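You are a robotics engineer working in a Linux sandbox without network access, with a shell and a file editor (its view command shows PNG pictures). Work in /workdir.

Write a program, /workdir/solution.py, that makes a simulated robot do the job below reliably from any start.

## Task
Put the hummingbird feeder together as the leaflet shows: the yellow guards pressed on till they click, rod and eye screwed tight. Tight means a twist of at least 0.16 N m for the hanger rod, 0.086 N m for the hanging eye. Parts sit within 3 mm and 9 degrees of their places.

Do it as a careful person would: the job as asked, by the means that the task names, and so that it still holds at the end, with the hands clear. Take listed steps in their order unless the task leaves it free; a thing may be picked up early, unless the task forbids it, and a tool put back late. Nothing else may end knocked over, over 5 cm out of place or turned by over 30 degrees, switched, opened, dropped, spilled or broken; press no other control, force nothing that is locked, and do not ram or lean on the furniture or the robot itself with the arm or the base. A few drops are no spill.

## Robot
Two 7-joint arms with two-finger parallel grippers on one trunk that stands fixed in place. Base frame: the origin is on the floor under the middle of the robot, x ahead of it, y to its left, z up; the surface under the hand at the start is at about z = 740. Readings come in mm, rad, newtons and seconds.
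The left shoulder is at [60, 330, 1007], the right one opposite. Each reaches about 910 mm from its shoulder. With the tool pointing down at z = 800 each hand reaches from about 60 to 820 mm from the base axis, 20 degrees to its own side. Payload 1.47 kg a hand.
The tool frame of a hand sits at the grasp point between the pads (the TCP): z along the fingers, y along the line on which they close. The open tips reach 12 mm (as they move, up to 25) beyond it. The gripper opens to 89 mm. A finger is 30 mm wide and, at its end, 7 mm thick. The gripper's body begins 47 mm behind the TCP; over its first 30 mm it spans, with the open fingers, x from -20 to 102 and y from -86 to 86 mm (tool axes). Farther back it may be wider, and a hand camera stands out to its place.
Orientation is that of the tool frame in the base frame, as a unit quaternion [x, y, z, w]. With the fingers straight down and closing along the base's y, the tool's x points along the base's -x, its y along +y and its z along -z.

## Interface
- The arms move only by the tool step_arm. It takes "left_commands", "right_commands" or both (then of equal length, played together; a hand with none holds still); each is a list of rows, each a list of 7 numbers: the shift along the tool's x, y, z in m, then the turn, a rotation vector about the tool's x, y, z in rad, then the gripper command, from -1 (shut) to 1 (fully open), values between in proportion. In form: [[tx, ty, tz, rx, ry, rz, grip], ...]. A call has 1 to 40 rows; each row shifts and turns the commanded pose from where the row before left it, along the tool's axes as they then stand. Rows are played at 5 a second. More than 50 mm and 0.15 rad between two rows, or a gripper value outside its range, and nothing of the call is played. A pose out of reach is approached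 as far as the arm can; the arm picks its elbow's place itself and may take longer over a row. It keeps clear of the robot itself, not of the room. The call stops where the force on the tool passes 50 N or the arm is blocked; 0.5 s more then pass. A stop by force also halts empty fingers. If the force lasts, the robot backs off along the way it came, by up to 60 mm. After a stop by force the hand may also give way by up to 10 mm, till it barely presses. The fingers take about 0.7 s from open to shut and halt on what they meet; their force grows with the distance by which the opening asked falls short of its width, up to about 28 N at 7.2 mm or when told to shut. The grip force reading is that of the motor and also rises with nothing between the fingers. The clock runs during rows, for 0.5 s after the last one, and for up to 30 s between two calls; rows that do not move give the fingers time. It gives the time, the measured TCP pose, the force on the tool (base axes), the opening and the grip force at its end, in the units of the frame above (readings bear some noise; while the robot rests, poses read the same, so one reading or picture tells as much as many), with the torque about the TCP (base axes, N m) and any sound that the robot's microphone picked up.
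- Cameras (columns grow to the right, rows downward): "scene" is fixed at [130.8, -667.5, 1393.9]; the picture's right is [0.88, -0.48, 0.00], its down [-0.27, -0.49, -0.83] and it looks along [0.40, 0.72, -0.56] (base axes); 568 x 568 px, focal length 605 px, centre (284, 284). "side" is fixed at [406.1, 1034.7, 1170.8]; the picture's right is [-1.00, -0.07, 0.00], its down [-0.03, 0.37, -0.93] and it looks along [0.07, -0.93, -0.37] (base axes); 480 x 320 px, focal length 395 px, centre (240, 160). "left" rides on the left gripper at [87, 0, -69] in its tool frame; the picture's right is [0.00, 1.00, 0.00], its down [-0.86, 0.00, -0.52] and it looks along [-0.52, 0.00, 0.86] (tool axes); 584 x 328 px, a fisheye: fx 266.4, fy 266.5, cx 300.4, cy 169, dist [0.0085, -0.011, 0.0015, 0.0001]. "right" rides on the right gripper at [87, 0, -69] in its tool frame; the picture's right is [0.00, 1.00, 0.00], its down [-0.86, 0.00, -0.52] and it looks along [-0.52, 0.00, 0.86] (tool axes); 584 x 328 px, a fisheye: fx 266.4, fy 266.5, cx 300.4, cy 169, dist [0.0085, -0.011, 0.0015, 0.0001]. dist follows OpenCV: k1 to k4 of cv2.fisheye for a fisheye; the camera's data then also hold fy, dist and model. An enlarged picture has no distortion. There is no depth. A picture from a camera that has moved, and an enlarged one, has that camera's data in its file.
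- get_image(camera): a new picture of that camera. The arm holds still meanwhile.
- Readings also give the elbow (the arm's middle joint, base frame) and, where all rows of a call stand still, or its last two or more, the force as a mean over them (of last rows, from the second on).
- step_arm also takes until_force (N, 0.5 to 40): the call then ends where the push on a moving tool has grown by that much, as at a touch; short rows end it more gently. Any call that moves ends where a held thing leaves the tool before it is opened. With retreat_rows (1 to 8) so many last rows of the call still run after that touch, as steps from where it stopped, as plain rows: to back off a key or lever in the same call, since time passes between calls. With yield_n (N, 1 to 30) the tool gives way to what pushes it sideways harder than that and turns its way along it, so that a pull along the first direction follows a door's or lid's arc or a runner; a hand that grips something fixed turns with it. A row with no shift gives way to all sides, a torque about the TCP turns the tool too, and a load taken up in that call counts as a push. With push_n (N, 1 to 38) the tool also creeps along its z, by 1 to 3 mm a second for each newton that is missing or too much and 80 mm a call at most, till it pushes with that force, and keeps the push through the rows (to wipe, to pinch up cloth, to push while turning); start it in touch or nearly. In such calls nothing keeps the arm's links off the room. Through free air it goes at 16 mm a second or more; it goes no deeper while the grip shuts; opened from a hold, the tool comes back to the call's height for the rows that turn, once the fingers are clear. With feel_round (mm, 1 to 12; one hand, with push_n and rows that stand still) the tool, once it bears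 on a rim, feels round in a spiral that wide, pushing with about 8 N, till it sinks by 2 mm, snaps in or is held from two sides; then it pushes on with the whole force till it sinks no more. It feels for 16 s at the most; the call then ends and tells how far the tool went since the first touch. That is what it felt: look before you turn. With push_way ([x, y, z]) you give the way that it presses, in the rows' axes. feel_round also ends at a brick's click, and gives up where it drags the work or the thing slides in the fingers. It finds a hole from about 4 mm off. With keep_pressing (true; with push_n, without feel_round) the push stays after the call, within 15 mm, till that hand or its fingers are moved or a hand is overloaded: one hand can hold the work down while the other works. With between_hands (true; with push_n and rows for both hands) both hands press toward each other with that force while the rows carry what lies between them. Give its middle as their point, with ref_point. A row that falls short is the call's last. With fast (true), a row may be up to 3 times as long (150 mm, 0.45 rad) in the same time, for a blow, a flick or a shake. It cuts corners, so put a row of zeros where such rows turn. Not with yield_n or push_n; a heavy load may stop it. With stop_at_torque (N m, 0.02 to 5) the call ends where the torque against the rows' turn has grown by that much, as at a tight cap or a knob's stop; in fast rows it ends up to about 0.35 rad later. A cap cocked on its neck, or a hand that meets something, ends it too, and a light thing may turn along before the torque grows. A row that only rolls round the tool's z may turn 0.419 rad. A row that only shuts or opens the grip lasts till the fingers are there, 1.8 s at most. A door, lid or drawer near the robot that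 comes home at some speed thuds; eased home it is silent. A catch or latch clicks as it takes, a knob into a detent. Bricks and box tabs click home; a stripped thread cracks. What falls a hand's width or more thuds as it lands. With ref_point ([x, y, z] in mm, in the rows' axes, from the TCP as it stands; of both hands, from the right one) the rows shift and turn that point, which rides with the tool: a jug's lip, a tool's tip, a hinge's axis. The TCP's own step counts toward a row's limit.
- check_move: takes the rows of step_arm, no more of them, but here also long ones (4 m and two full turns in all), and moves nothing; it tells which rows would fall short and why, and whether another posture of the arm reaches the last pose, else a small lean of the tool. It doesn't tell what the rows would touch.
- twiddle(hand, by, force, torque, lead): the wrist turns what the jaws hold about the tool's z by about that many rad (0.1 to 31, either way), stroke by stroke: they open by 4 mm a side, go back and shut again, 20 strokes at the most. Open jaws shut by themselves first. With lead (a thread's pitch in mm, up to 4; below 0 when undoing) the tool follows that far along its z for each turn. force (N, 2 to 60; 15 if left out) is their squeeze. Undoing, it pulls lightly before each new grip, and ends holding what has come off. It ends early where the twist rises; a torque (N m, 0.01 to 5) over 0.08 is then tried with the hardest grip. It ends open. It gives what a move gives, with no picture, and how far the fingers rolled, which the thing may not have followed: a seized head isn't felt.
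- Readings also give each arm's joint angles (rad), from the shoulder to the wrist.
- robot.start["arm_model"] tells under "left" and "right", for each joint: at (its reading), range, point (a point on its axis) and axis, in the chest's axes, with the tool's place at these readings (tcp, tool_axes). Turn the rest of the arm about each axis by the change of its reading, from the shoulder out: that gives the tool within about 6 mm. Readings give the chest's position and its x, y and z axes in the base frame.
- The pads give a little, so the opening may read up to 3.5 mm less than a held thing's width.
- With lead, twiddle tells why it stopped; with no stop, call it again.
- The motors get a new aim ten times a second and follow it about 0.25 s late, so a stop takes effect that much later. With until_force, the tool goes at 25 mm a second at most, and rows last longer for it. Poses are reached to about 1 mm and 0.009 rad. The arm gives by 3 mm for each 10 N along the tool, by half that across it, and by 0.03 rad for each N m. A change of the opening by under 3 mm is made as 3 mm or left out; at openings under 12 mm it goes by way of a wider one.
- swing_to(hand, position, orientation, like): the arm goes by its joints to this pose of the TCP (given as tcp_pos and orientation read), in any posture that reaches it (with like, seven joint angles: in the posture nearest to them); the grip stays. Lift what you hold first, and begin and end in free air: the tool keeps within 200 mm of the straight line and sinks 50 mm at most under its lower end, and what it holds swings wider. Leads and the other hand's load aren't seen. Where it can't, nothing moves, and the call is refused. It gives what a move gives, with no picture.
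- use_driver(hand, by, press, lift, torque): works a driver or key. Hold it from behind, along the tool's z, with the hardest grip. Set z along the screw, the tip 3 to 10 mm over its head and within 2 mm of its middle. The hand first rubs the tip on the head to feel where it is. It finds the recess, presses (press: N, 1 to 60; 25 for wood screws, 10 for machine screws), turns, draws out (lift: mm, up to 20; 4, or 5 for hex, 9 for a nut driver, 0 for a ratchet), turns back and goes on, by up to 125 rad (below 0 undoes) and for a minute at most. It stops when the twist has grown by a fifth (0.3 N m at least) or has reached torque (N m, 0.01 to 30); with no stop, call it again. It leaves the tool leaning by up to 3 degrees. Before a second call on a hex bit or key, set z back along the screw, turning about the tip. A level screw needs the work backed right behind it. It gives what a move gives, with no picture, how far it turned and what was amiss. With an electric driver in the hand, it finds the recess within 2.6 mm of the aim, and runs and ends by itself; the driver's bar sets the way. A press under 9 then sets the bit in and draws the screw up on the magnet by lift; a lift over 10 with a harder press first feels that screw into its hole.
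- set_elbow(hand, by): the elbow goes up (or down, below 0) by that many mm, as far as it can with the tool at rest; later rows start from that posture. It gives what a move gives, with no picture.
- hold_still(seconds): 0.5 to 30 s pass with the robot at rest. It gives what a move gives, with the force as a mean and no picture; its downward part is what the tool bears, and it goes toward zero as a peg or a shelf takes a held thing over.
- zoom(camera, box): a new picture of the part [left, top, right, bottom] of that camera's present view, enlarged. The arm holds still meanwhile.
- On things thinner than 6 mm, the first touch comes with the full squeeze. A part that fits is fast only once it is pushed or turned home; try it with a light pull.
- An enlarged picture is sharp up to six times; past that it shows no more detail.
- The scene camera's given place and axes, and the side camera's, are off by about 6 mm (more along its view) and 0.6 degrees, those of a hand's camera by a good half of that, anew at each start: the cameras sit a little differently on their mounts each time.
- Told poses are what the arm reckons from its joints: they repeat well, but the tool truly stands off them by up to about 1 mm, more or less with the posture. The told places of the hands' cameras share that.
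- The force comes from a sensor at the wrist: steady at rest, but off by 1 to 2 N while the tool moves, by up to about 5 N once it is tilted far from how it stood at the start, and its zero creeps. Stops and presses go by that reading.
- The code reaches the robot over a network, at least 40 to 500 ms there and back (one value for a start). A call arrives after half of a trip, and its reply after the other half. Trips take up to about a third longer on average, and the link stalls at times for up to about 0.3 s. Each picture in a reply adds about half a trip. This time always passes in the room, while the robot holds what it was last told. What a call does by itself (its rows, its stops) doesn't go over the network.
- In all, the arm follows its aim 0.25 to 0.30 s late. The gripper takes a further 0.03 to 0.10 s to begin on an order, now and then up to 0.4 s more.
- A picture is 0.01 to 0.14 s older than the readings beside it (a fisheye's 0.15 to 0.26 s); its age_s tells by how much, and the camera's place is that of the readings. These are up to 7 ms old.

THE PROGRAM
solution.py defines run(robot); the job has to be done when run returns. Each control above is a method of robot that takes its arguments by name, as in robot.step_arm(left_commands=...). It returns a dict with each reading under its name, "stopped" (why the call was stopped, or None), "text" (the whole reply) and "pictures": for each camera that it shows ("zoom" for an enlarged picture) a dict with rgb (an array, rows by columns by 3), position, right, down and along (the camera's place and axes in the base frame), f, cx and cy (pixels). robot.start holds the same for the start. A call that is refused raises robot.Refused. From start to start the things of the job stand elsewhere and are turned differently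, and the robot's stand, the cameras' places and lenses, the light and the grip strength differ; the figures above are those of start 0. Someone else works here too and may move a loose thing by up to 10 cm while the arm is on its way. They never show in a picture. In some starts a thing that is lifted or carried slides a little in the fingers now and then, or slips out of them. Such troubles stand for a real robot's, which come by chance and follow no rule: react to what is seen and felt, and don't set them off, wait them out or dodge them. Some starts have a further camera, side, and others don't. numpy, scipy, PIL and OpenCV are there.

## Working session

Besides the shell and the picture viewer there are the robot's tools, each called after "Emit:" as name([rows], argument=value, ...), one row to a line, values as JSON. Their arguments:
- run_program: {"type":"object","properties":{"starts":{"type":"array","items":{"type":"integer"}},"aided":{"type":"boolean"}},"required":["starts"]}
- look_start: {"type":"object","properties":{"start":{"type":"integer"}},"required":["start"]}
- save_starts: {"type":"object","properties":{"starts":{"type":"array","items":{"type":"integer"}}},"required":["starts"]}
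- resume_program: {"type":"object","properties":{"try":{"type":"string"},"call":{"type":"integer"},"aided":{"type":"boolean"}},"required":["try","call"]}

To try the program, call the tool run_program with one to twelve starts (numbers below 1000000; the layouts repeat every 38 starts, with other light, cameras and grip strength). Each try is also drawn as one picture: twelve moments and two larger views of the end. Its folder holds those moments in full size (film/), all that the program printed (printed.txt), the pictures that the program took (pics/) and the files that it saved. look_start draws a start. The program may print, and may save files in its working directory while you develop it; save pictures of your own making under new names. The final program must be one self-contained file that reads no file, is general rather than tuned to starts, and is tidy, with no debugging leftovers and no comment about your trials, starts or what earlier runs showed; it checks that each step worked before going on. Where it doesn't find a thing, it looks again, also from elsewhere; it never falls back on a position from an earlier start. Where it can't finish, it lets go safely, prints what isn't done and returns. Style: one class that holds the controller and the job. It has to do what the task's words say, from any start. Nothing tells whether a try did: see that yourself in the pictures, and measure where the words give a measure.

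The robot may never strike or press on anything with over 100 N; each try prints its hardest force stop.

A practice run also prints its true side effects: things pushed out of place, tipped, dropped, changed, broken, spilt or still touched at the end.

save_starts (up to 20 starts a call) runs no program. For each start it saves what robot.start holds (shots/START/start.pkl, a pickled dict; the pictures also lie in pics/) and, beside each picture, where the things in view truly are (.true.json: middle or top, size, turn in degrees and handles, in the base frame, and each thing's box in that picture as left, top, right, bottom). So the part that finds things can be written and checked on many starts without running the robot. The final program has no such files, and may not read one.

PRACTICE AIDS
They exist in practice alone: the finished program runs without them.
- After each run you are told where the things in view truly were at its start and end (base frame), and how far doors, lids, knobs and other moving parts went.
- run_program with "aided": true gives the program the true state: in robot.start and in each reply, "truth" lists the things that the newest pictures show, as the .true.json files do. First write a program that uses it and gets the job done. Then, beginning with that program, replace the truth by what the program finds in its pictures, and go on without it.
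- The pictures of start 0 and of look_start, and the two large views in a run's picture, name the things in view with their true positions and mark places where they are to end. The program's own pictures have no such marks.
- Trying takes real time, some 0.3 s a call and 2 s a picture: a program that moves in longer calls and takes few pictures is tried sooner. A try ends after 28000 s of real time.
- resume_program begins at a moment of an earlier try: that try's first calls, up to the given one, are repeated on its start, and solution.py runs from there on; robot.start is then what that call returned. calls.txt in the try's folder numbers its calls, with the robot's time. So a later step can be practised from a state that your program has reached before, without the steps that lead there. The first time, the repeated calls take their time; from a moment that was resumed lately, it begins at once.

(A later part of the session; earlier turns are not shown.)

```bash
cd /workdir; sed -n 520,860p src/50_job.py
```

```text
                                  + [x[:3] / 30, x[3:6] / 0.06])

        def scene(x, view):
            return model.solids, nudge(part.T, [*x[6:8], 0, 0, 0, x[8]]), view.told @ nudge(np.eye(4), x[:6])

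        x, share = edge_fit(views, scene, [*least_squares(misses, np.zeros(8)).x, 0],
                            (3, 3, 3, 0.01, 0.01, 0.01, 2, 2, 0.1), spans=(1.0, 0.8, 0.6, 0.4), gap=0.7)
        if share < 0.4 or np.abs(misses(x[:8])).max() > 2:
            raise Setback(f'the pictures of the {hand} camera do not agree')
        self.mount[hand] = nudge(np.eye(4), x[:6])

    def look_round(self):
        views = {}
        for hand in HANDS:
            self.look_from(hand, (STATIONS[0][0], STATIONS[0][1] * SIDE[hand]))
            views[hand] = self.picture(hand)
        self.measure_mat(views)
        self.parts = []
        self.survey()

    # ------------------------------------------------------------ planning

    def jitter(self):
        """A random cost that grows with the setbacks, so that a failed plan isn't simply repeated."""
        return self.chance.random() * min(self.setbacks, 3)

    def strain(self, hand, T):
        """How near a pose is to the ends of the arm's ranges; infinite beyond them."""
        stretch, roll, across = self.stretch(hand, T), self.roll(hand, T), -SIDE[hand] * T[1, 3]
        if stretch > ARM_REACH or abs(roll) > ROLL_RANGE or across > 220:
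            return np.inf
        return (roll / ROLL_RANGE) ** 4 + max(0, across + 50) / 100 + max(0, stretch - 600) / 30

    def pose_cost(self, hand, T, opening, standing):
        """How awkward it is to come down into a pose; infinite where that can't be done."""
        strain = max(self.strain(hand, T), self.strain(hand, raised(T, HOVER)))
        if strain == np.inf:
            return strain
        movers = hand_columns(T, opening)
        gap = min(clearance(movers, standing), self.leaflet_gap(movers) + 4)
        return strain + 12 / min(gap, 20) if gap > 1.5 and movers[:, 2].min() > -MAT_THICKNESS else np.inf

    def plan(self, part, choices, ends, hands=HANDS, standing=None):
        """The best hand and grip to take a part to one of ends(hand, grip): (cost, tool pose, seat) triples."""
        standing = self.standing(part) if standing is None else standing
        starts = [(self.pose_cost(hand, part.T @ grip.hold, jaw_opening(grip.width), standing)
                   + grip.cost + self.jitter(), hand, grip) for grip in choices for hand in hands]
        plans = []
        for cost, hand, grip in sorted((start for start in starts if start[0] < np.inf), key=lambda start: start[0]):
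            best = Record(cost=min([plan.cost for plan in plans], default=np.inf), end=None)
            for extra, end, seat in ends(hand, grip):
                if cost + extra < best.cost:
                    total = cost + extra + self.pose_cost(hand, end, jaw_opening(grip.width), standing)
                    if total < best.cost:
                        best = Record(cost=total, hand=hand, part=part, grip=grip, end=end, seat=seat)
            if best.end is not None or plans:
                plans.append(best if best.end is not None else plans[-1])
            if len(plans) > 60:
                break
        return plans[-1] if plans else None

    def grips_on(self, part, pitches):
        return grips(part, self.ground(middle(part), 0)[0] if part.seat is None else part.T[2, 3], pitches)

    def mat_grid(self, step):
        ticks = [np.arange(-half, half, step) for half in self.mat.half]
        places = self.mat.middle + np.array(list(itertools.product(*ticks))) @ self.mat.axes.T
        return np.column_stack([places, np.zeros(len(places))])

    def free_spots(self, hand, near, radius, without=None):
        """The best places on the mat, as (cost, place), for a hand to set down a thing of this radius."""
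        places, standing = self.mat_grid(30), self.standing(without)
        if self.site is not None:
            standing = np.vstack([standing, [*self.site[:2], 0, 0, 115]])
        gap = (np.linalg.norm(places[:, None, :2] - standing[:, :2], axis=2) - standing[:, 4]).min(axis=1, initial=200)
        gap = np.minimum(gap, self.inside_mat(places) + 5) - radius
        reach = np.linalg.norm(places[:, :2] - self.shoulder[hand][:2], axis=1)
        costs = (100 / np.clip(gap, 1, 60) + np.linalg.norm(places - near * [1, 1, 0], axis=1) / 300
                 + np.maximum(0, np.abs(reach - 480) - 110) / 30 + np.maximum(0, -SIDE[hand] * places[:, 1]) / 100)
        spots = [(costs[i] + self.jitter(), places[i]) for i in np.argsort(costs)[:8] if gap[i] > 5]
        if not spots:
            raise Setback('there is no free place on the mat')
        return sorted(spots, key=lambda spot: spot[0])

    def plan_shift(self, part, target=None):
        """A plan to set a part down in a handy place (or on target), upright or else nearer to that."""
        model, choices = KINDS[part.kind], self.grips_on(part, PITCHES)
        radius = np.linalg.norm(model.points[:, :2] - model.middle[:2], axis=1).max()
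        near = middle(part) if self.feeder is None else self.site
        spots = {hand: [(0, target)] if target is not None else self.free_spots(hand, near, radius + 8, part)
                 for hand in HANDS}
        rolls = range(-135, 136, 90 if part.kind == 'perch' else 45)     # a perch can then be gripped either way

        def ends(hand, grip):
            for (cost, place), roll in itertools.product(spots[hand], rolls):
                yield cost, frame(place, turn('z', self.facing(hand, place) + roll)) @ grip.landing, None

        for wanted, play in ((0, model.rights), (90, 7), (180, 20)):
            plan = self.plan(part, list(landings(part.kind, choices, wanted, play)), ends)
            if plan or lean(part.T) < wanted + 45:
                return plan
        return None

    def plan_mount(self, part):
        """A plan to take a part straight to one of its open seats."""
        if not part.level or lean(part.T) > 2:
            return None
        taken = [other.seat[:3, 3] for other in self.mounted(part.kind)]
        seats = [seat for seat in SEATS[part.kind][0] if all(apart(seat[:3, 3], place) > 1 for place in taken)]
        step = {'cover': 90, 'flower': 60, 'perch': 360}.get(part.kind, 30)
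        seats = [seat @ frame(axes=turn('z', angle)) for seat in seats for angle in range(0, 360, step)]

        def ends(hand, grip):
            for seat in seats:
                end = self.feeder @ seat @ grip.hold
                yield (abs(self.roll(hand, end) - 110) / 40 if part.kind in THREADS else 0), end, seat

        choices = [grip for grip in self.grips_on(part, [0]) if grip.handle == 0]
        return self.plan(part, choices, ends)

    # ------------------------------------------------------------ handling

    def reach_round(self, plan):
        """Looks at a part from above, and comes down with the open jaws around it."""
        hand, part, grip = plan.hand, plan.part, plan.grip
        model = KINDS[part.kind]
        self.set_jaws(hand, jaw_opening(grip.width))
        self.travel(hand, raised(part.T @ grip.hold, HOVER), rest=3)
        if part.seat is None:
            self.scan(hand)
            if not any(other is part for other in self.parts):
                raise Setback(f'the {part.kind} has been moved')
            movers = [hand_columns(T, self.opening[hand]) for T in (part.T @ grip.hold, plan.end)]
            if plan.seat is None:
                movers.append(columns(part.kind, plan.end @ np.linalg.inv(grip.hold)))
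            if clearance(np.vstack(movers), self.standing(part)) < 0:
                raise Setback(f'something is in the way of the {part.kind}')
        if part.seat is None or part.kind != 'rod':
            part.T = self.locate(self.zoom(hand, middle(part), min(model.size + 16, 75)), part, 10)
        else:
            self.locate_feeder(hand, carry(part.T, UP * 10), 60, swing=0)
        if part.seat is None:
            self.forget(part)
        pose = part.T @ grip.hold
        tips = self.bulk(hand, pose)[:, 2].min()
        depth = np.clip(carry(part.T, model.points)[:, 2].max() - tips + 6, 10, 40)
        self.move(hand, raised(pose, max(depth, HOVER - 15)), raised(pose, depth), pace=25.0)
        if self.lower(hand, depth, 5.0, force=5.0):
            if self.pose(hand)[2, 3] > pose[2, 3] + (2 if part.level else 6):
                raise Setback(f'the fingers met something on the way to the {part.kind}')
            self.rise(hand, 1.0)

    def close_on(self, hand, part, width):
        self.set_jaws(hand, 0.0)
        if not -3.5 < self.width(hand) - width < 3 or self.width(hand) < 1:
            raise Setback(f'the fingers did not close on the {part.kind}')

    def pick(self, plan):
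        hand, part = plan.hand, plan.part
        self.take_over(hand)
        self.reach_round(plan)
        self.close_on(hand, part, plan.grip.width)
        hold = np.linalg.inv(part.T) @ self.pose(hand)
        hold[:3, 3] += hold[:3, 1] * -(hold[:3, 1] @ (hold[:3, 3] - plan.grip.hold[:3, 3]))
        self.held[hand] = Record(kind=part.kind, hold=hold, pinch=plan.grip.pinch, width=plan.grip.width, origin=part.T)
        if plan.seat is not None:
            self.locate_load(hand, lifted=False)
        self.rise(hand, 20, pace=10.0)

    def release(self, hand, width):
        self.held[hand] = None
        self.set_jaws(hand, jaw_opening(width))

    def set_down(self, hand, pose, play=np.inf):
        """Sets the held part down with the tool in this pose, or up to play above it, and looks how it rests."""
        kind = self.held[hand].kind
        self.travel(hand, raised(pose, 15))
        self.lower(hand, 27, 4.0)
        if self.pose(hand)[2, 3] > pose[2, 3] + play:
            raise Setback(f'something lies where the {kind} is to go')
        place = carry(self.carried(hand), KINDS[kind].middle)
        self.release(hand, self.held[hand].width)
        self.rise(hand, HOVER + KINDS[kind].size, rest=3)
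        part = self.examine(hand, [kind], np.array([*place[:2], min(place[2], 10) if kind != 'basin' else RIM]))
        if part is None:
            raise Setback(f'the {kind} is not where it was set down')
        return part

    def shift(self, part, target=None):
        plan = self.plan_shift(part, target)
        if plan is None:
            self.make_room(part)
            return part
        self.pick(plan)
        return self.set_down(plan.hand, plan.end, 3 if part.kind == 'basin' else np.inf)

    def make_room(self, part):
        """Takes away the nearest neighbour of a part that can't be got at."""
        for other in sorted(self.loose(), key=lambda other: apart(middle(other), middle(part)))[1:4]:
            if other.kind not in ('basin', 'cover') and apart(middle(other), middle(part)) < 150:
                plan = self.plan_shift(other)
                if plan:
                    self.pick(plan)
                    self.set_down(plan.hand, plan.end)
                    return
        raise Setback(f'the {part.kind} cannot be reached')

    def find(self, kind):
        if not self.loose(kind):
            self.survey()
        if not self.loose(kind):
            raise Setback(f'no loose {kind} is to be seen')
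        return min(self.loose(kind), key=lambda part: -middle(part)[1] * (1 if kind == 'guard' else -1)
                   + 200 * self.jitter())

    def put_on(self, hand, seat):
        """Lowers the held part over its peg, as far as it goes by itself."""
        def sunk():
            return goal[2, 3] + entry - self.pose(hand)[2, 3]

        kind = self.held[hand].kind
        entry = SEATS[kind][1] - seat[2, 3]
        depth = 4.0 if kind in THREADS else entry - (1.5 if kind == 'guard' else 0)
        radius = max(KINDS[kind].beads[0, 4], PAD_HALF)
        for attempt in range(3):
            goal = self.feeder @ seat @ self.held[hand].hold
            outward = goal[:3, 1] * np.sign(goal[1, 1] * SIDE[hand])
            aside = -radius * goal[:3, 0] if radius < 40 else (radius + 40) * outward
            self.travel(hand, self.lifted(hand, shifted(raised(goal, entry + 14), aside)), rest=3)
            self.locate_load(hand, lifted=True)
            self.locate_feeder(hand, carry(self.feeder @ seat, UP * (entry - 8)), 50,
                               swing=0 if kind in ('rod', 'moat', 'eye') else 12, doubt=5 if kind == 'cover' else 0)
            goal = self.feeder @ seat @ self.held[hand].hold
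            self.move(hand, raised(goal, max(entry + 8, self.aim[hand][2, 3] - goal[2, 3])), pace=25.0)
            self.settle(hand, raised(goal, entry + 5))
            self.lower(hand, depth + 7, 2.0)
            if sunk() < depth - 2:
                self.lower(hand, depth + 2 - sunk(), 2.0, force=8.0)
            if sunk() < depth - 2 and attempt:
                self.follow(hand, [self.aim[hand]] * 3, push_n=8, feel_round=4)
            if sunk() >= depth - 2:
                return
            self.rise(hand, max(sunk(), 0) + 10, pace=8.0)
        raise Setback(f'the {kind} does not go over its peg')

    def bring(self, kind):
        """Takes a loose part of this kind to its seat, and gives it with the hand that still holds it."""
        part = self.find(kind)
        for _ in range(5):
            plan = self.plan_mount(part)
            if plan:
                if kind == 'cover':     # once in the hand, it hides most of the basin
                    self.take_over(plan.hand)
                    self.travel(plan.hand, raised(plan.end, HOVER), rest=3)
                    self.locate_feeder(plan.hand, carry(self.feeder, UP * RIM), 100, span=12)
                self.pick(plan)
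                self.put_on(plan.hand, plan.seat)
                part = Record(kind=kind, T=self.feeder @ plan.seat, seat=plan.seat, level=True, fast=False)
                self.parts.append(part)
                self.held[plan.hand] = None
                return plan.hand, part, plan.grip
            part = self.shift(part)
        raise Setback(f'the {kind} cannot be taken to its seat')

    def check_seat(self, hand, part):
        """Looks whether a part sits where it belongs; one that doesn't counts as loose again."""
        self.locate_feeder(hand, carry(part.T, UP * 5), 60, swing=0 if part.kind == 'moat' else 12)
        if part.kind == 'cover':
            return
        T = self.locate(self.zoom(hand, middle(part), KINDS[part.kind].size + 16), part, 8)
        if apart(T[:3, 3], part.T[:3, 3]) > 2.2:
            self.forget(part)
            raise Setback(f'the {part.kind} does not sit in its place')
        if part.kind in ('flower', 'perch') and askew(T, part.T):
            self.straighten(part)

    def straighten(self, part):
        """Looks at a part that can turn on its peg, and turns it back where it has crept round."""
        plan = self.plan(part, [grip for grip in self.grips_on(part, [0]) if grip.handle == 0],
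                         lambda _, grip: [(0, part.T @ grip.hold, None)])
        if plan is None:
            return
        hand, grip = plan.hand, plan.grip
        self.take_over(hand)
        self.set_jaws(hand, jaw_opening(grip.width))
        for _ in range(3):
            self.travel(hand, raised(part.T @ grip.hold, HOVER), rest=3)
            self.locate_feeder(hand, carry(part.T, [-25, 0, 5]), 70)
            if not askew(self.locate(self.zoom(hand, middle(part), 45), part, 5), part.T):
                return
            self.reach_round(plan)
            self.close_on(hand, part, grip.width)
            self.move(hand, self.feeder @ part.seat @ grip.hold)
            self.release(hand, grip.width)
            self.set_feeder(self.feeder)
        self.rise(hand, HOVER)

    # ------------------------------------------------------------ the steps

    def place_basin(self):
        """Clears a site that both hands reach, and sets the basin on it."""
        def crowding(places, part):
            room = {'cover': 92, 'flower': 104, 'guard': 104, 'eye': 140}.get(part.kind, 124)
            standing = columns(part.kind, part.T)
            return (np.linalg.norm(places[:, None, :2] - standing[:, :2], axis=2) - standing[:, 4]).min(axis=1) < room

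        basin = self.find('basin')
        places = np.vstack([basin.T[:3, 3] * [1, 1, 0], self.mat_grid(10)])
        reach = np.max([np.linalg.norm(places[:, :2] - self.shoulder[hand][:2], axis=1) for hand in HANDS], axis=0)
        distance = np.linalg.norm(places - places[0], axis=1)
        costs = (distance / 300 + (distance > 0) + np.abs(places[:, 1]) / 150 + np.maximum(0, reach - 590) / 30
                 + sum(crowding(places, part) * (4 if part.kind == 'cover' else 1.5)
                       for part in self.loose() if part is not basin))
        fit = (reach < 615) & (self.inside_mat(places) > 75) & (np.abs(places[:, 1]) < 110) & (places[:, 0] > 420)
        self.site = places[np.where(fit, costs, costs + 1000 + reach).argmin()]
        for _ in range(8):
            blockers = [part for part in self.loose() if part.kind != 'basin' and crowding(self.site[None], part)[0]]
            if blockers:
                self.shift(blockers[0])
            elif apart(self.find('basin').T[:3, 3], self.site) > 8:
                self.shift(self.find('basin'), self.site)
            else:
                basin = self.find('basin')
                basin.seat = np.eye(4)
                self.set_feeder(frame(basin.T[:3, 3] * [1, 1, 0], turn('z', 45)))
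                return
        raise Setback('the basin is not on its site')

    def add(self, kind, count):
        """Sees to it that so many parts of this kind sit on the feeder."""
        if self.feeder is None:
            self.place_basin()
        while len(self.mounted(kind)) < count:
            self.heard = ''
            hand, part, grip = self.bring(kind)
            self.release(hand, grip.width)
            self.rise(hand, HOVER, rest=3)
            self.check_seat(hand, part)
            part.fast = kind != 'guard' or 'snap' in self.heard
        for part in self.mounted(kind):
            if not part.fast:
```

```bash
cd /workdir; sed -n 860,1128p src/50_job.py
```

```text
            if not part.fast:
                self.click(part)

    def reach_for(self, hands, poses, opening, standing):
        """The hand and the pose, of those given, that are the least awkward."""
        cost, hand, pose = min(((self.pose_cost(hand, T, opening, standing) + self.jitter(), hand, T)
                                for hand in hands for T in poses), key=lambda choice: choice[0])
        if cost == np.inf:
            raise Setback('there is no room for the hand')
        return hand, pose

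    def press(self, hand, force, until=None):
        """Builds up a downward push in small steps, giving way sideways, until a sound is heard."""
        self.follow(hand, [self.aim[hand]] * 2)
        zero, self.heard = self.force(hand), ''
        for _ in range(16):
            push = self.force(hand) - zero
            if push[2] > force - 1.5 or (until and until in self.heard):
                return
            step = np.array([*np.clip(0.2 * push[:2], -1, 1), -np.clip((force - push[2]) / 2, 1, 3)])
            self.follow(hand, [shifted(self.aim[hand], step / 2)] + [shifted(self.aim[hand], step)] * 3)

    def click(self, guard):
        """Presses a guard home with the shut fingertips."""
        top = carry(guard.T, UP * (GUARD_TOP + 1.5 + tip_reach(0)))
        hand, pose = self.reach_for(HANDS, [frame(top, tool_axes(yaw)) for yaw in range(0, 360, 15)], 0,
                                    self.standing(guard))
        self.take_over(hand)
        self.set_jaws(hand, 0.0)
        self.travel(hand, raised(pose, 14))
        self.move(hand, raised(pose, 3), pace=8.0)
        self.press(hand, 39, until='snap')
        guard.fast = 'snap' in self.heard
        self.move(hand, raised(pose, 3), raised(pose, 30), pace=12.0)
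        if not guard.fast:
            raise Setback('a guard did not click')

    def wind(self, hand, part, sweep, rate, centre):
        """Presses on the gripped part and turns it clockwise about centre, by rate degrees in each row.
        Tells whether the twist rose on the way."""
        start, lead = raised(self.aim[hand], -3.5), THREADS[part.kind].lead
        self.follow(hand, [raised(start, 1.5), start])
        angles = np.linspace(0, sweep, max(1, int(np.ceil(sweep / rate))) + 1)[1:]
        rose = self.follow(hand, [raised(swung(start, centre, -angle), -lead * angle / 360) for angle in angles],
                           stop_at_torque=SEATED_TWIST)
        self.note_turn(hand, part)
        if not rose:
            self.follow(hand, [raised(self.aim[hand], 3.0)])
        return rose

    def note_turn(self, hand, part):
        """Notes that a screwed part is turned as the hand that grips it."""
        part.T = frame(part.T[:3, 3], turn('z', tool_yaw(self.pose(hand))))
        part.seat = np.linalg.inv(self.feeder) @ part.T

    def grip_from_above(self, hand, part):
        """Grips a part on its thread, with the tool along its axis and as much turn to go as may be."""
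        thread, facing = THREADS[part.kind], self.facing(hand, part.T[:3, 3])
        self.set_jaws(hand, 38.0)
        for extra in (0, 60, 120):      # the eye's ring may have turned unseen
            ring = (STROKE_START + facing - bearing(part.T[:, 0]) - extra) % 180
            roll = STROKE_START - (ring if part.kind == 'eye' else 0)
            pose = frame(carry(part.T, UP * (thread.tips + tip_reach(thread.width))), tool_axes(facing + roll))
            if apart(self.aim[hand][:3, 3], pose[:3, 3]) > 10:
                self.travel(hand, raised(pose, HOVER))
            start, back = self.aim[hand], roll - self.roll(hand, self.aim[hand])
            self.follow(hand, [rolled(start, angle) for angle in np.linspace(0, back, 2 + int(abs(back) / 23))[1:]])
            self.move(hand, pose, pace=15.0, rest=3)
            self.locate_feeder(hand, carry(part.T, UP * (20 if part.kind == 'rod' else -10)), 60, span=9, swing=0)
            self.settle(hand, frame([*part.T[:2, 3], pose[2, 3]], pose[:3, :3]))
            self.tare(hand, part)
            self.set_jaws(hand, 0.0)
            if max(1, thread.width - 3.5) < self.width(hand) < thread.width + 3:
                return
            self.set_jaws(hand, 38.0)
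        self.forget(part)
        raise Setback(f'the {part.kind} is not on its thread')

    def screw_down(self, hand, part):
        """Turns a part down its thread, stroke by stroke, until the twist rises twice running."""
        def to_go():
            return self.roll(hand, self.aim[hand]) - STROKE_END

        for _ in range(STROKES):
            self.grip_from_above(hand, part)
            while to_go() > 0 and self.wind(hand, part, to_go(), 12, self.aim[hand][:3, 3]):
                if self.wind(hand, part, 20, 4, self.aim[hand][:3, 3]):
                    self.set_jaws(hand, 38.0)
                    return
        raise Setback(f'the {part.kind} does not come to its seat')

    def tare(self, hand, part):
        """Notes what the sensor of a free hand reads."""
        self.idle = Record(force=self.force(hand), twist=0.0)
        self.idle.twist = self.twist_felt(hand, part)

    def twist_felt(self, hand, part):
        """The twist on the hand about a part's axis. The sensor's false force acts at the sensor itself."""
        tool, sensor = (carry(self.pose(hand), [np.zeros(3), SENSOR]) - part.T[:3, 3]) / 1000
        moment = self.last[f'{hand}_moment'] + np.cross(tool, self.force(hand)) - np.cross(sensor, self.idle.force)
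        return moment[2] - self.idle.twist

    def twist_tight(self, hand, part):
        """Turns the gripped part on in small steps until it is well tight, and lets go of it. Tells
        whether another grip is worth while."""
        thread, twists, turned = THREADS[part.kind], [0.0, 0.0], 0.0
        while min(twists[-2:]) < thread.aim and twists[-1] < 1.15 * thread.aim and turned < LAST_TURN:
            step = np.clip(30 * (thread.aim - twists[-1]), 1.0, 5.0)
            self.follow(hand, [swung(self.aim[hand], part.T[:3, 3], -step)] * 3)
            twists.append(self.twist_felt(hand, part))
            turned += step
        self.note_turn(hand, part)
        self.follow(hand, [raised(self.aim[hand], self.pose(hand)[2, 3] - self.aim[hand][2, 3])])
        self.set_jaws(hand, 38.0)
        self.follow(hand, [self.aim[hand]] * 2)
        twist = np.mean(sorted(twists)[-2:]) - max(0.0, self.twist_felt(hand, part))
        part.fast = part.fast or twist > 1.3 * thread.tight
        return SEATED_TWIST < twist < 0.85 * thread.aim

    def holding_poses(self, hand):
        """Poses in which a hand presses on the cover between two flowers, leaning out to its own side."""
        for way, skew in itertools.product(bearing(self.feeder[:, 0]) + np.arange(45, 360, 90), (0, -20, 20)):
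            if abs(wrap(way + skew - 90 * SIDE[hand])) < 60:
                corner = self.feeder[:3, 3] + 54 * heading(way) + UP * (COVER_TOP + 2)
                axes = tool_axes(way + skew, -30)
                yield abs(skew) / 20, frame(corner - axes @ [PAD_HALF, 0, tip_reach(0)], axes)

    def plan_tightening(self, rod):
        """A plan for one hand to grip the rod's nut from aside; rest is where the other holds the feeder."""
        def ends(_, grip):
            return [(0, swung(rod.T @ grip.hold, rod.T[:3, 3], -LAST_TURN), None)]

        plans, choices = [], [grip for grip in self.grips_on(rod, [-30])      # the wrist has to pass the rod's top
                              if grip.handle == 1 and np.hypot(*grip.hold[:2, 3]) > 12]
        for hand in HANDS:
            handy = [grip for grip in choices
                     if abs(wrap(tool_yaw(rod.T @ grip.hold) - 90 * SIDE[hand] - LAST_TURN / 2)) < 50]
            for extra, rest in self.holding_poses(OTHER[hand]):
                extra += self.pose_cost(OTHER[hand], rest, 0, self.standing())
                plan = extra < np.inf and self.plan(rod, handy, ends, [hand],
                                                    np.vstack([self.standing(rod), hand_columns(rest, 0)]))
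                if plan:
                    plans.append(Record(**{**vars(plan), 'cost': plan.cost + extra, 'rest': rest}))
        if not plans:
            raise Setback('there is no room to tighten the rod')
        return min(plans, key=lambda plan: plan.cost)

    def tighten_rod(self, hand, rod):
        """Twists the rod tight by its nut, while the other hand keeps the feeder from turning."""
        self.rise(hand, HOVER)
        self.look_at_feeder(hand, 20)
        plan = self.plan_tightening(rod)
        hand, holder = plan.hand, OTHER[plan.hand]
        self.take_over(hand)
        self.reach_round(plan)
        start = self.aim[hand]
        self.set_jaws(holder, 0.0)
        self.travel(holder, raised(plan.rest, HOVER))
        self.move(holder, raised(plan.rest, 2), pace=15.0)
        self.press(holder, 24)
        for _ in range(3):
            self.move(hand, start, rest=2)
            self.tare(hand, rod)
            self.close_on(hand, rod, plan.grip.width)
            if not self.twist_tight(hand, rod):
                break
        self.move(holder, raised(plan.rest, 3), raised(plan.rest, HOVER), pace=15.0)
        self.park(holder)
        self.rise(hand, HOVER + 40)

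    def tighten_eye(self, hand, eye):
        """Twists the eye tight by its ring, pressing so that the feeder doesn't turn along."""
        for force in (18, 22, 22):
            self.grip_from_above(hand, eye)
            self.press(hand, force)
            if not self.twist_tight(hand, eye):
                break
        self.rise(hand, HOVER)

    def screw_on(self, kind):
        if self.mounted(kind):
            hand, part = self.nearer_hand(), self.mounted(kind)[0]
            self.take_over(hand)
        else:
            hand, part, _ = self.bring(kind)
            self.wind(hand, part, self.roll(hand, self.aim[hand]) - STROKE_END, 8, part.T[:3, 3])
        self.screw_down(hand, part)
        (self.tighten_rod if kind == 'rod' else self.tighten_eye)(hand, part)
        if not part.fast:
            raise Setback(f'the {kind} did not get tight')

    def nearer_hand(self):
        return 'left' if self.feeder[1, 3] + 40 * (self.jitter() - self.jitter()) > 0 else 'right'

    def inspect(self):
        """Looks at every part on the feeder once more, and turns back a perch that has crept round."""
        self.look_at_feeder(self.nearer_hand(), 20)
        for perch in self.mounted('perch'):
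            self.straighten(perch)

    # ------------------------------------------------------------ the whole

    def let_go(self):
        """Frees both hands: what they hold is put back where it was taken from."""
        for hand in HANDS:
            if not self.held[hand]:
                self.set_jaws(hand, min(FULLY_OPEN, self.width(hand) + 12) if self.width(hand) > 1 else 0.0)
            if self.mat is not None and self.aim[hand][2, 3] < 245:
                with contextlib.suppress(OutOfReach):
                    self.follow(hand, self.between(hand, self.aim[hand], raised(self.aim[hand], 40), 10.0))
        for hand in HANDS:
            if self.held[hand]:
                self.set_down(hand, self.held[hand].origin @ self.held[hand].hold)

    def recover(self):
        self.let_go()
        if self.mounted('cover'):
            self.look_at_feeder(self.nearer_hand(), 110)
        else:       # the bare basin is looked for like any loose part
            self.parts, self.feeder = self.loose(), None
        if self.mat is not None:
            self.survey()

    def persist(self, step, *details):
        """Does a step, and after a setback puts things in order and tries again."""
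        for self.setbacks in range(ATTEMPTS):
            try:
                if self.setbacks:
                    self.recover()
                return step(*details)
            except self.troubles as setback:
                print(f'Setback: {setback}.')
        raise Setback('too many setbacks')

    def steps(self):
        yield 'looking round', self.look_round
        for hand in HANDS:
            yield f'feeling for the mat with the {hand} hand', self.touch_mat, hand
            yield f'checking the {hand} camera', self.calibrate, hand
        yield 'looking round again', self.look_round
        yield 'the basin', self.place_basin
        for kind in ('cover', 'flower', 'guard', 'perch', 'rod', 'moat', 'eye'):
            for count in range(1, KINDS[kind].count + 1):
                name = f'{kind} {count}' if KINDS[kind].count > 1 else f'the {kind}'
                yield (name, self.screw_on, kind) if kind in THREADS else (name, self.add, kind, count)
        yield 'the last check', self.inspect

    def run(self):
        to_do = list(self.steps())
        try:
            for hand in HANDS:
                self.unwind(hand)
            while to_do:
                self.persist(*to_do[0][1:])
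                to_do.pop(0)
        except self.troubles:
            print('Not done: ' + ', '.join(step[0] for step in to_do) + '.')
        else:
            print('The feeder is put together.')
        try:
            self.let_go()
            for hand in HANDS:
                self.park(hand)
        except self.troubles as setback:
            print(f'The hands could not be cleared: {setback}.')


def run(robot):
    FeederJob(robot).run()
```

```bash
cd /workdir; cat src/30_find.py src/15_parts.py; cat sh.sh; cat lib.py
```

```text
# ---------------------------------------------------------------- finding parts

def mat_colour(view):
    """The mat's colour straight below the camera, or None where it hardly shows there."""
    r, g, b = view.rgb[sight(view, all_pixels(view))[..., 2] < -0.85].T + 4.0
    teal = (g > 1.15 * r) & (b > 1.05 * r) & (g > 40)
    return np.median(np.stack([r[teal], g[teal], b[teal]]), axis=1) if teal.sum() > 3000 else None


def colour_masks(view, mat):
    """Which pixels have which colour, judged against the mat's so that the light doesn't matter."""
    r, g, b = np.moveaxis(np.log((cv2.GaussianBlur(view.rgb.astype(np.float32), (0, 0), 0.8) + 4) / mat), 2, 0)
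    warmth, yellowness = r - g, g - b
    red = warmth > 0.7 + 0.9 * np.maximum(yellowness, 0)
    yellow = (yellowness > 0.35) & (yellowness > 1.9 * (warmth - 0.25)) & (g > -1.6)
    grey = (warmth > 0.2) & (warmth < 0.47) & (yellowness < 0.16)
    black = (grey & (g < -0.45)) | ((g < -0.9) & (warmth > 0.1) & (warmth < 0.5)) | (g < -1.5)
    return {'red': red, 'yellow': yellow, 'white': grey & (g > -0.35), 'black': black & ~red & ~yellow,
            'mat': (warmth < 0.2) & (np.abs(yellowness) < 0.2) & (g > -1.3)}


def paint(view, clouds, grow=0):
    """The pixels covered by the convex hulls of these clouds of points."""
    mask = np.zeros(view.rgb.shape[:2], np.uint8)
    for points in clouds:
        pixels = np.clip(project(view, points), -4000, 4000)
        cv2.fillConvexPoly(mask, cv2.convexHull(np.round(pixels * 4).astype(np.int32)), 1, shift=2)
    return (cv2.dilate(mask, np.ones((2 * grow + 1,) * 2, np.uint8)) if grow else mask) > 0


def outline(view, kind, T):
    """The pixels that a part covers with its main colour."""
    model = KINDS[kind]
    return paint(view, [carry(T, points) for solid, points in zip(model.solids, model.skins)
                        if solid.colour == model.colour])


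def surroundings(view, part, margin):
    """The pixels within margin mm of all that a part takes up."""
    grow = int(np.ceil(margin * view.f / np.linalg.norm(middle(part) - view.T[:3, 3])))
    return paint(view, [carry(part.T, hull) for hull in KINDS[part.kind].hulls], grow)


def overlap(view, masks, kind, T):
    """How well a part's outline and the patch of its colour there agree, from 0 to 1."""
    colour = KINDS[kind].colour
    others = [carry(T, points) for solid, points in zip(KINDS[kind].solids, KINDS[kind].skins)
              if solid.colour not in (colour, None)]
    open_view = masks['table'] & ~paint(view, others + [skin(screen) for screen in view.screens])
    drawn = outline(view, kind, T) & open_view
    _, labels = cv2.connectedComponents((masks[colour] & open_view).astype(np.uint8))
    patch = np.isin(labels, np.unique(labels[drawn])) & (labels > 0)
    return (drawn & patch).sum() / max((drawn | patch).sum(), 1)


def refine(view, solids, frames, span, spread, axes=np.eye(3), normal=UP):
    """The frame, near one of frames, at which a model fits a picture best, and how well it does. It is
    sought within span across normal; spread is how far it may then be off, along and about axes."""
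    T = edge_search(view, solids, frames, span, normal=normal)[0][1]
    height, eye = T[2, 3], view.T[:3, 3]
    if view.rough:      # the camera may stand nearer or farther than told
        depths = [shifted(T, unit(T[:3, 3] - eye) * depth) for depth in range(-16, 17, 4)]
        T, spread = edge_search(view, solids, depths, 3)[0][1], (3, 3, 3, *spread[3:])
    step, share = edge_fit([view], lambda x, seen: (solids, nudge(T, x, axes), seen.T), np.zeros(6), spread)
    T = nudge(T, step, axes)
    if view.rough:
        T = shifted(T, (T[:3, 3] - eye) * (height - T[2, 3]) / (T[2, 3] - eye[2]))
    return T, share


def freedom(T, level=True):
    """How far a resting part's place and turn may be off a first guess, in mm and rad."""
    if not level:
        return (2, 2, 3, 0.15, 0.15, 0.15)
    return (2, 2, 0.05, 1e-5, 1e-5, 0.1) if abs(T[2, 2]) > 0.99 else (2, 2, 0.5, 0.02, 0.02, 0.1)


def kinds_for(colour, area):
    """The kinds of part that a patch of this colour and area (mm²) may belong to."""
    if area > 6000:
        return {'white': ['basin'], 'red': ['cover']}.get(colour, [])
    return {'white': ['flower'], 'red': ['moat', 'rod'], 'yellow': ['guard'], 'black': ['perch', 'eye']}[colour]


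def identify(view, masks, kinds, ray, beds, level):
    """The kind, frame and quality of the part that best explains what lies along a ray. beds are the
    (height, tilt) with which it may rest there."""
    best = (None, None, 0.0)
    for kind in kinds:
        model = KINDS[kind]
        body = np.vstack([points for solid, points in zip(model.solids, model.skins) if solid.colour == model.colour])
        body = (body.min(axis=0) + body.max(axis=0)) / 2 if kind != 'basin' else UP * RIM
        for (rank, (attitude, period, step)), (ground, tilt) in itertools.product(enumerate(model.rests), beds):
            frames = []
            for yaw in range(0, period, step):
                T = resting(kind, tilt @ turn('z', yaw) @ attitude, np.zeros(3), ground)
                centre = carry(T, body)
                T[:3, 3] += view.T[:3, 3] + ray * (centre[2] - view.T[2, 3]) / ray[2] - centre
                frames.append(T)
            T, share = refine(view, model.solids, frames, min(8 + model.size / 2, 45), freedom(frames[0], level))
            quality = share * overlap(view, masks, kind, T) * (0.85 if rank else 1.0)
            if quality > best[2]:
                best = (kind, T, quality)
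            if quality > 0.65:
                return best
    return best
# ---------------------------------------------------------------- the parts
# Each part's frame lies in the middle of its underside, z up its hole; a perch's arm runs along x,
# and the eye's ring faces along y. Lengths are in mm.

PORT_RADIUS, POST_RADIUS = 47.0, 78.0       # where the cover's round and square pegs stand
PLATE, HUB_TOP, PORT_TOP, POST_TOP = 4.0, 20.0, 24.0, 18.5
RIM, STUD_TOP = 35.7, 68.0
FLOWER_TOP, GUARD_TOP, MOAT_TOP, COLLAR_TOP, ROD_TOP = 10.0, 14.0, 24.0, 96.0, 129.0
MAT_THICKNESS = 6.0
QUARTERS = [frame(axes=turn('z', 90 * k)) for k in range(4)]

UPRIGHT, LYING, UPSET = np.eye(3), turn('y', 90) @ turn('z', 90), turn('x', 180)


def kind_of_part(count, solids, beads, handles, rests, rights):
    """solids is its look; beads are the cylinders (x, y, bottom, top, radius) that it takes up;
    handles are (width, bottom, top, degrees between grips) of the stretches that can be gripped;
    rests are (attitude, degrees after which its look repeats, step) of the ways that it can lie;
    rights is the lean, in degrees, from which it safely falls back upright."""
    skins = [skin(solid) for solid in solids]
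    points = np.vstack(skins + [np.zeros(3)])
    hulls = [skin(lathe([(r, low), (r, high)], T=frame([x, y, 0]))) for x, y, low, high, r in beads]
    return Record(count=count, solids=solids, skins=skins, points=points, hulls=hulls, colour=solids[0].colour,
                  middle=(points.min(axis=0) + points.max(axis=0)) / 2, beads=np.array(beads, float),
                  size=np.linalg.norm(np.ptp(points, axis=0)) / 2, handles=handles, rests=rests, rights=rights)


KINDS = {
    'basin': kind_of_part(
        1, [lathe([(82, RIM - 1), (82, RIM - 0.7)], 'white', bore=81.9, rims=[]),
            lathe([(3.9, 35), (3.9, STUD_TOP - 1.6), (2.85, STUD_TOP)], 'yellow', rims=[2])],
        [(0, 0, 0, RIM, 82), (0, 0, RIM, STUD_TOP, 7)],
        [(7.8, 40, 66, 15)], [(UPRIGHT, 1, 1)], 8),
    'cover': kind_of_part(
        1, [lathe([(92, 0.6), (92, PLATE - 0.6)], 'red'), lathe([(14, PLATE), (14, HUB_TOP)], 'red', bore=4.5)]
        + [lathe([(3.9, PLATE), (3.9, PORT_TOP - 2), (3.25, PORT_TOP)], 'red', rims=[2],
                 T=T @ frame([PORT_RADIUS, 0, 0])) for T in QUARTERS]
        + [block([POST_RADIUS - 2.75, -2.75, PLATE], [POST_RADIUS + 2.75, 2.75, POST_TOP], 'red', T)
           for T in QUARTERS],
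        [(0, 0, 0, PLATE, 92), (0, 0, PLATE, HUB_TOP, 14)]
        + [(*r * T[:2, 0], PLATE, top, 4) for T in QUARTERS
           for r, top in ((PORT_RADIUS, PORT_TOP), (POST_RADIUS, POST_TOP))],
        [(28, 7, HUB_TOP, 15)], [(UPRIGHT, 90, 5)], 8),
    'flower': kind_of_part(
        4, [lathe([(18, 0.4), (18, 7.4), (16.1, 9.4)], 'white', bore=4.45, petals=8)],
        [(0, 0, 0, FLOWER_TOP, 18)],
        [(34, 1.5, 8, 60)], [(UPRIGHT, 60, 12), (UPSET, 60, 12), (LYING, 360, 15)], 30),
    'guard': kind_of_part(
        4, [lathe([(8.47, 0), (8.47, 11.5), (5.95, GUARD_TOP)], 'yellow'),
            lathe([(1.7, 14.1), (1.7, 14.11)], rims=[1]), lathe([(4.2, -0.11), (4.2, -0.1)], rims=[0])],
        [(0, 0, 0, GUARD_TOP, 8.5)],
        [(17, 2.5, 11.5, 15)], [(UPRIGHT, 1, 1), (UPSET, 1, 1), (LYING, 360, 15)], 22),
    'perch': kind_of_part(
        4, [block([-7.15, -7.15, 0], [7.15, 7.15, 14.4], 'black'), block([-3.25, -3.25, 14.5], [3.25, 3.25, 14.51]),
            block([6, -2.7, 0], [30.5, 2.7, 4.2], 'black'),
            lathe([(1, -22), (2.45, -20), (2.45, 20), (1, 22)], 'black', rims=[],
                  T=frame([31.3, 0, 2.45], turn('x', 90)))],
        [(0, 0, 0, 14.4, 9.5), (13, 0, 0, 5, 4), (22, 0, 0, 5, 4)] + [(31, y, 0, 5, 4) for y in range(-18, 19, 6)],
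        [(14.4, 2.5, 14.4, 180), (14.4, 6, 14.4, 90)], [(UPRIGHT, 360, 8)], 18),
    'rod': kind_of_part(
        1, [lathe([(11.8, 0), (11.8, 20), (4.4, 25)], 'red'), lathe([(4.4, 25), (4.4, COLLAR_TOP - 2.5)], 'yellow'),
            lathe([(8.9, COLLAR_TOP - 2.5), (8.9, COLLAR_TOP)], 'yellow'),
            lathe([(2.95, COLLAR_TOP), (2.95, ROD_TOP - 1.2), (2, ROD_TOP)], 'yellow', rims=[2])],
        [(0, 0, 0, 25, 12), (0, 0, 93, COLLAR_TOP, 9)] + [(0, 0, z, z + 13, 5) for z in range(25, 117, 13)],
        [(6, 99, 128, 15), (23.6, 1, 20, 15)], [(UPRIGHT, 1, 1), (LYING, 360, 5)], 3),
    'moat': kind_of_part(
        1, [lathe([(25, 0), (25, MOAT_TOP)], 'red', bore=22.4),
            lathe([(6.55, 0), (6.55, MOAT_TOP)], 'red', bore=3.45, rims=[1]), lathe([(23, 0.1), (23, 2.5)], rims=[])],
        [(0, 0, 0, MOAT_TOP, 25)],
        [(50, 6, MOAT_TOP, 15)], [(UPRIGHT, 1, 1), (UPSET, 1, 1), (LYING, 360, 15)], 30),
    'eye': kind_of_part(
        1, [lathe([(10.6, 0), (10.6, 16), (4.5, 20)], 'black', rims=[0, 1]),
            lathe([(3.15, -0.11), (3.15, -0.1)], rims=[0]),
            ring(11, 1.7, 'yellow', frame([0, 0, 29.3], turn('x', 90)))],
        [(0, 0, 0, 18, 10.7), (0, 0, 18, 42, 11)],
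        [(3.4, 22, 41, 180), (21, 1, 16, 15)], [(LYING, 360, 10), (UPRIGHT, 180, 15)], 19),
}


def resting(kind, axes, place, ground):
    """The frame of a part that rests on the ground with these axes, its middle over place."""
    model = KINDS[kind]
    return frame([*(place[:2] - (axes @ model.middle)[:2]), ground - (model.points @ axes[2]).min()], axes)


def middle(part):
    return carry(part.T, KINDS[part.kind].middle)


def columns(kind, T):
    """The upright cylinders (x, y, bottom, top, radius) that hold a part with this frame."""
    x, y, low, high, radius = KINDS[kind].beads.T
    centre, half = carry(T, np.stack([x, y, (low + high) / 2], 1)), (high - low) / 2
    cosine, sine = abs(T[2, 2]), np.hypot(T[0, 2], T[1, 2])
    rise = half * cosine + radius * sine
    return np.column_stack([centre[:, :2], centre[:, 2] - rise, centre[:, 2] + rise, np.hypot(radius, half * sine)])
show () 
{ 
    awk -v a=$2 -v b=$3 '{n=$1+0; if(n>0)c=n; if(c>=a&&c<=b)print}' runs/${R:-025}_start$1/log.txt | cut -c1-${4:-200}
}
fmt () 
{ 
    sed 's/^ *//; s/ q[-0-9/]* r[0-9]*//; s/ t[0-9]* n/ n/' | awk '/^twist [-0-9]/{printf "   tw %s", $2; next}{printf "\n%s", $0}' | cut -c1-130
}
import glob,pickle
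for f in sorted(glob.glob('/workdir/src/*.py')): exec(compile(open(f).read(),f,'exec'))
def draw(view,solids,T,gap=.8,col=(0,255,255),im=None,scale=1):
    if im is None: im=cv2.resize(view.rgb[:,:,::-1].copy(),None,fx=scale,fy=scale,interpolation=cv2.INTER_CUBIC)
    back=np.linalg.inv(T)
    p,t=visible_edges(solids,carry(back,view.T[:3,3]),gap,placed(view.screens,back))
    for u in project(view,carry(T,p)):
        u=(u+.5)*scale-.5
        if np.all(np.abs(u)<5000): cv2.circle(im,(int(round(u[0]*16)),int(round(u[1]*16))),14,col,-1,cv2.LINE_AA,4)
    return im
from mont import mont
import json,os,re
def run_views(run):
    """call number -> loader of the view (with final mounts), for a run folder"""
    d='/workdir/runs/'+run; st=pickle.load(open(sorted(glob.glob(d+'/state*.pkl'))[-1],'rb'))[1]
    calls=[int(l.split()[0]) for l in open(d+'/calls.txt') if l.split()[-1] in('zoom','get_image')]
    files=sorted((f for f in glob.glob(d+'/pics/*.json') if not os.path.basename(f).startswith('000') and '.true' not in f),key=lambda f:int(os.path.basename(f).split('_')[0]))
    hands={};h=None
    for l in open(d+'/log.txt'):
        m=re.match(r' *(\d+) ([LR]) t',l)
        if m: hands[int(m[1])]='left' if m[2]=='L' else 'right'
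    files=dict(zip(calls[::-1],files[::-1]))
    def get(n,hand=None):
        f=files[n]; p=json.load(open(f)); p['rgb']=cv2.imread(f[:-4]+'png')[:,:,::-1].copy(); p['position']=np.array(p['position'])
        hand=hand or hands[max(k for k in hands if k<n)]
        return make_view(p,p['position']-UP*st['floor'][hand],st['mount'][hand])
    return get
```

```bash
cd /workdir; . ./sh.sh; grep -n -i "setback\|refus\|swing" runs/025_start125/log.txt | cut -c1-220 | head -40; echo; grep -n -i "setback\|refus" runs/025_start132/log.txt | cut -c1-200 | head -30; cat dev.py
```

```text
196: 168 swing right [0.401, -0.586, -0.604, 2.389, -0.337, 1.271, -0.017] None
803:   679 REFUSED swing_to it found no way there; nothing moved
804: PRINT Setback: it found no way there; nothing moved. 
811:    683 REFUSED swing_to it found no way there; nothing moved
812: PRINT Setback: it found no way there; nothing moved. 
819:    687 REFUSED swing_to it found no way there; nothing moved
820: PRINT Setback: it found no way there; nothing moved. 
827:    691 REFUSED swing_to it found no way there; nothing moved
828: PRINT Setback: it found no way there; nothing moved. 
834:    694 REFUSED swing_to it found no way there; nothing moved
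835: PRINT Setback: it found no way there; nothing moved. 
841:    697 REFUSED swing_to it found no way there; nothing moved
842: PRINT Setback: it found no way there; nothing moved. 
848:    700 REFUSED swing_to it found no way there; nothing moved
849: PRINT Setback: it found no way there; nothing moved. 
855:    703 REFUSED swing_to it found no way there; nothing moved
856: PRINT Setback: it found no way there; nothing moved. 
862:   706 REFUSED swing_to it found no way there; nothing moved

143: PRINT Setback: the perch slipped out of the fingers. 
849:   733 REFUSED swing_to it found no way there; nothing moved
850: PRINT Setback: it found no way there; nothing moved. 
859: PRINT Setback: the eye is not where it was set down. 
896:   768 REFUSED swing_to it found no way there; nothing moved
897: PRINT Setback: it found no way there; nothing moved. 
906: PRINT Setback: the eye is not where it was set down. 
942:   802 REFUSED swing_to it found no way there; nothing moved
943: PRINT Setback: it found no way there; nothing moved. 
949:    805 REFUSED swing_to it found no way there; nothing moved
950: PRINT Setback: it found no way there; nothing moved. 
956: PRINT Setback: the eye slipped out of the fingers. 
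991:   835 REFUSED swing_to it found no way there; nothing moved
992: PRINT Setback: it found no way there; nothing moved. 
998:   838 REFUSED swing_to it found no way there; nothing moved
# ======== development harness (not part of the final program)
import time, pickle, os, re, traceback, builtins
np.set_printoptions(precision=2, suppress=True, linewidth=220)
_LOG = open('log.txt', 'w'); _S = Record(n=0, depth=0, truth=None, job=None, fits=0, cpu=0)
def log(*a): builtins.print(' ' * _S.depth, *a, file=_LOG, flush=True)
def print(*a): log('PRINT', *a, traceback.format_exc()[-900:] if 'Error' in traceback.format_exc() else ''); builtins.print('[%d]' % _S.n, *a)
_NAMES = dict(basin='feeder basin', cover='feeder cover', flower='port flower', guard='bee guard', perch='feeder perch', rod='hanger rod', moat='ant moat')
class _Robot:
    def __init__(s, r): s._r = r; s.start = r.start; s.Refused = r.Refused
    def __getattr__(s, name):
        def call(**k):
            _S.n += 1
            if time.time() - _S.t0 > globals().get('LIMIT', 6500): log('REAL TIME ABORT'); builtins.print('abort'); raise KeyboardInterrupt
            try: L = getattr(s._r, name)(**k)
            except s.Refused as e: log(_S.n, 'REFUSED', name, e); raise
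            if L.get('truth'): _S.truth = L['truth']
            if name == 'step_arm':
                h = 'left' if 'left_commands' in k else 'right'; rows = k.pop(h + '_commands'); J = _S.job
                extra = ' '.join(x for x in L['text'].split('\n') if not x.startswith(('left_', 'right_', 'chest', 'time', 'left joints', 'right joints')))
                P = np.array(L[h + '_tcp_pos']) - UP * J.floor[h]
                log(_S.n, h[0].upper(), 't%.0f' % L['time_s'], 'n%d' % len(rows), k or '', P.round(1), 'e', (P - J.aim[h][:3, 3]).round(1), 'y%.0f' % tool_yaw(J.aim[h]), 'q%.0f/%.0f/%.0f' % tuple(np.degrees(np.take(L[h + '_joint angles'], [0, 2, 6]))), 'r%.0f' % (time.time() - _S.t0), 'F', np.round(L.get(h + '_mean force', L[h + '_contact_force']), 1), 'Mz', L[h + '_moment'][2], 'w', L[h + '_gripper_width'], re.sub(r'; the commanded.*', '', extra)[:260])
            if name == 'swing_to': log(_S.n, 'swing', k['hand'], L[k['hand'] + '_joint angles'], L['stopped'])
            return L
        return call
def _truth_near(P):
    T = [t for t in _S.truth or [] if apart(t['centre'], P) < 30]
    return ' | '.join('%s %s y%s t%s z%s' % (t['name'].split()[1], t['centre'][:2], t['yaw'], t['tilt'], np.array(t['foot_top_z']) - 746) for t in sorted(T, key=lambda t: apart(t['centre'], P))[:3])
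def _draw(view, solids, T, name):
    im = view.rgb[:, :, ::-1].copy(); back = np.linalg.inv(T)
    p, t = visible_edges(solids, carry(back, view.T[:3, 3]), 1.5, placed(view.screens, back))
    for u in project(view, carry(T, p)):
        if np.all(np.abs(u) < 5000): cv2.circle(im, (int(u[0] * 16), int(u[1] * 16)), 16, (0, 255, 255), -1, cv2.LINE_AA, 4)
    cv2.imwrite('f%04d_%s.jpg' % (_S.n, name), im, [1, 80])
_refine, _identify = refine, identify
def refine(view, solids, frames, span, spread, *a):
    T, share = _refine(view, solids, frames, span, spread, *a)
    if not _S.fits:
        T0 = frames[len(frames) // 2]; name = next((k for k in KINDS if KINDS[k].solids is solids), 'load' if a else 'feeder')
        log(_S.n, 'fit', name, T[:3, 3], 'd', T[:3, 3] - T0[:3, 3], 'yaw %.1f (%+.1f) lean %.1f share %.2f' % (bearing(T[:, 0]), wrap(bearing(T[:, 0]) - bearing(T0[:, 0])), lean(T), share), _truth_near(T[:3, 3] * [1, 1, 1])); _draw(view, solids, T, name)
    return T, share
def identify(view, masks, kinds, ray, ground, level):
    _S.fits = 1; kind, T, q = _identify(view, masks, kinds, ray, ground, level); _S.fits = 0
    if kind: log(_S.n, 'identify', kinds, level, '->', kind, T[:3, 3], 'yaw %.0f lean %.0f q %.2f' % (bearing(T[:, 0]), lean(T), q), _truth_near(T[:3, 3])); _draw(view, KINDS[kind].solids, T, 'id_' + kind)
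    else: log(_S.n, 'identify', kinds, 'nothing', view.T[:3, 3] - ray * view.T[2, 3] / ray[2]); cv2.imwrite('f%04d_none.jpg' % _S.n, view.rgb[:, :, ::-1])
    return kind, T, q
def _short(a):
    if isinstance(a, Record):
        if hasattr(a, 'grip'): T = a.part.T @ a.grip.hold; return 'plan(%s %s cost %.1f yaw %.0f pitch %.0f h%d -> %s yaw %.0f pitch %.0f)' % (a.hand, a.part.kind, a.cost, tool_yaw(T), np.degrees(np.arcsin(T[2, 0])), getattr(a.grip, 'handle', -1), a.end[:3, 3].round(), tool_yaw(a.end), np.degrees(np.arcsin(a.end[2, 0])))
        if hasattr(a, 'T'): return '%s@%s' % (a.kind, a.T[:3, 3].round())
    return a if isinstance(a, (str, int, float)) else '.'
def _trace(name):
    f = getattr(FeederJob, name)
    def g(self, *a, **k):
        log('>', name, *map(_short, a)); _S.depth += 1
        try: return f(self, *a, **k)
        finally: _S.depth -= 1
    setattr(FeederJob, name, g)
for _n in 'straighten survey scan touch_mat calibrate pick set_down shift make_room put_on check_seat click screw_down tighten_rod tighten_eye twist_tight look_at_feeder inspect recover let_go'.split(): _trace(_n)
_twist = FeederJob.twist_felt
def _tw(self, hand, part):
    v = _twist(self, hand, part); log('      twist %.3f' % v); return v
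FeederJob.twist_felt = _tw
_persist, _steps = FeederJob.persist, FeederJob.steps
def _checkpoint(self, step, *a):
    _S.step += 1
    log('==== step', _S.step, step.__name__, a, 'call', _S.n, 'cpu %.0f' % time.process_time(), 'real %.0f' % (time.time() - _S.t0))
    pickle.dump((_S.n, {k: v for k, v in vars(self).items() if k not in ('robot', 'last', 'troubles')}), open('state%02d.pkl' % _S.step, 'wb'))
    if _S.step > globals().get('STOP', 99): raise KeyboardInterrupt
    _persist(self, step, *a)
    if step.__name__ == 'g': log('   mount', [(m[:3, 3], np.degrees(Rotation.from_matrix(m[:3, :3]).as_rotvec())) for m in self.mount.values() if m is not None], self.floor)
    if step.__name__ == 'look_round': log('   mat', self.mat.middle - self.mat.half, self.mat.middle + self.mat.half, bearing(self.mat.axes[:, 0]), 'missing', self.missing(), 'strays', self.strays)
FeederJob.persist = _checkpoint
def run(robot):
    _S.t0 = time.time(); _S.step = 0; r = _Robot(robot)
    try:
        if globals().get('RESUME'):
            job = _S.job = FeederJob.__new__(FeederJob); _S.n, state = pickle.load(open('/workdir/runs/%s/state%02d.pkl' % RESUME, 'rb'))
            vars(job).update(state); job.robot = r; job.troubles = (Setback, r.Refused, ValueError, cv2.error); job.last = robot.start if 'left_tcp_pos' in robot.start else robot.hold_still(seconds=.5)
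            _S.step = RESUME[1] - 1; job.unwind = lambda hand: None; job.steps = lambda: list(_steps(job))[RESUME[1] - 1:]
        else: job = _S.job = FeederJob(r)
        if 'hook' in globals(): hook(job)
        job.run()
        if 'after' in globals(): after(job)
    except KeyboardInterrupt: pass
    except Exception: log(traceback.format_exc()); builtins.print(traceback.format_exc()[-200:])
    log('==== end call', _S.n, 'cpu %.0f' % time.process_time(), 'real %.0f' % (time.time() - _S.t0))
```

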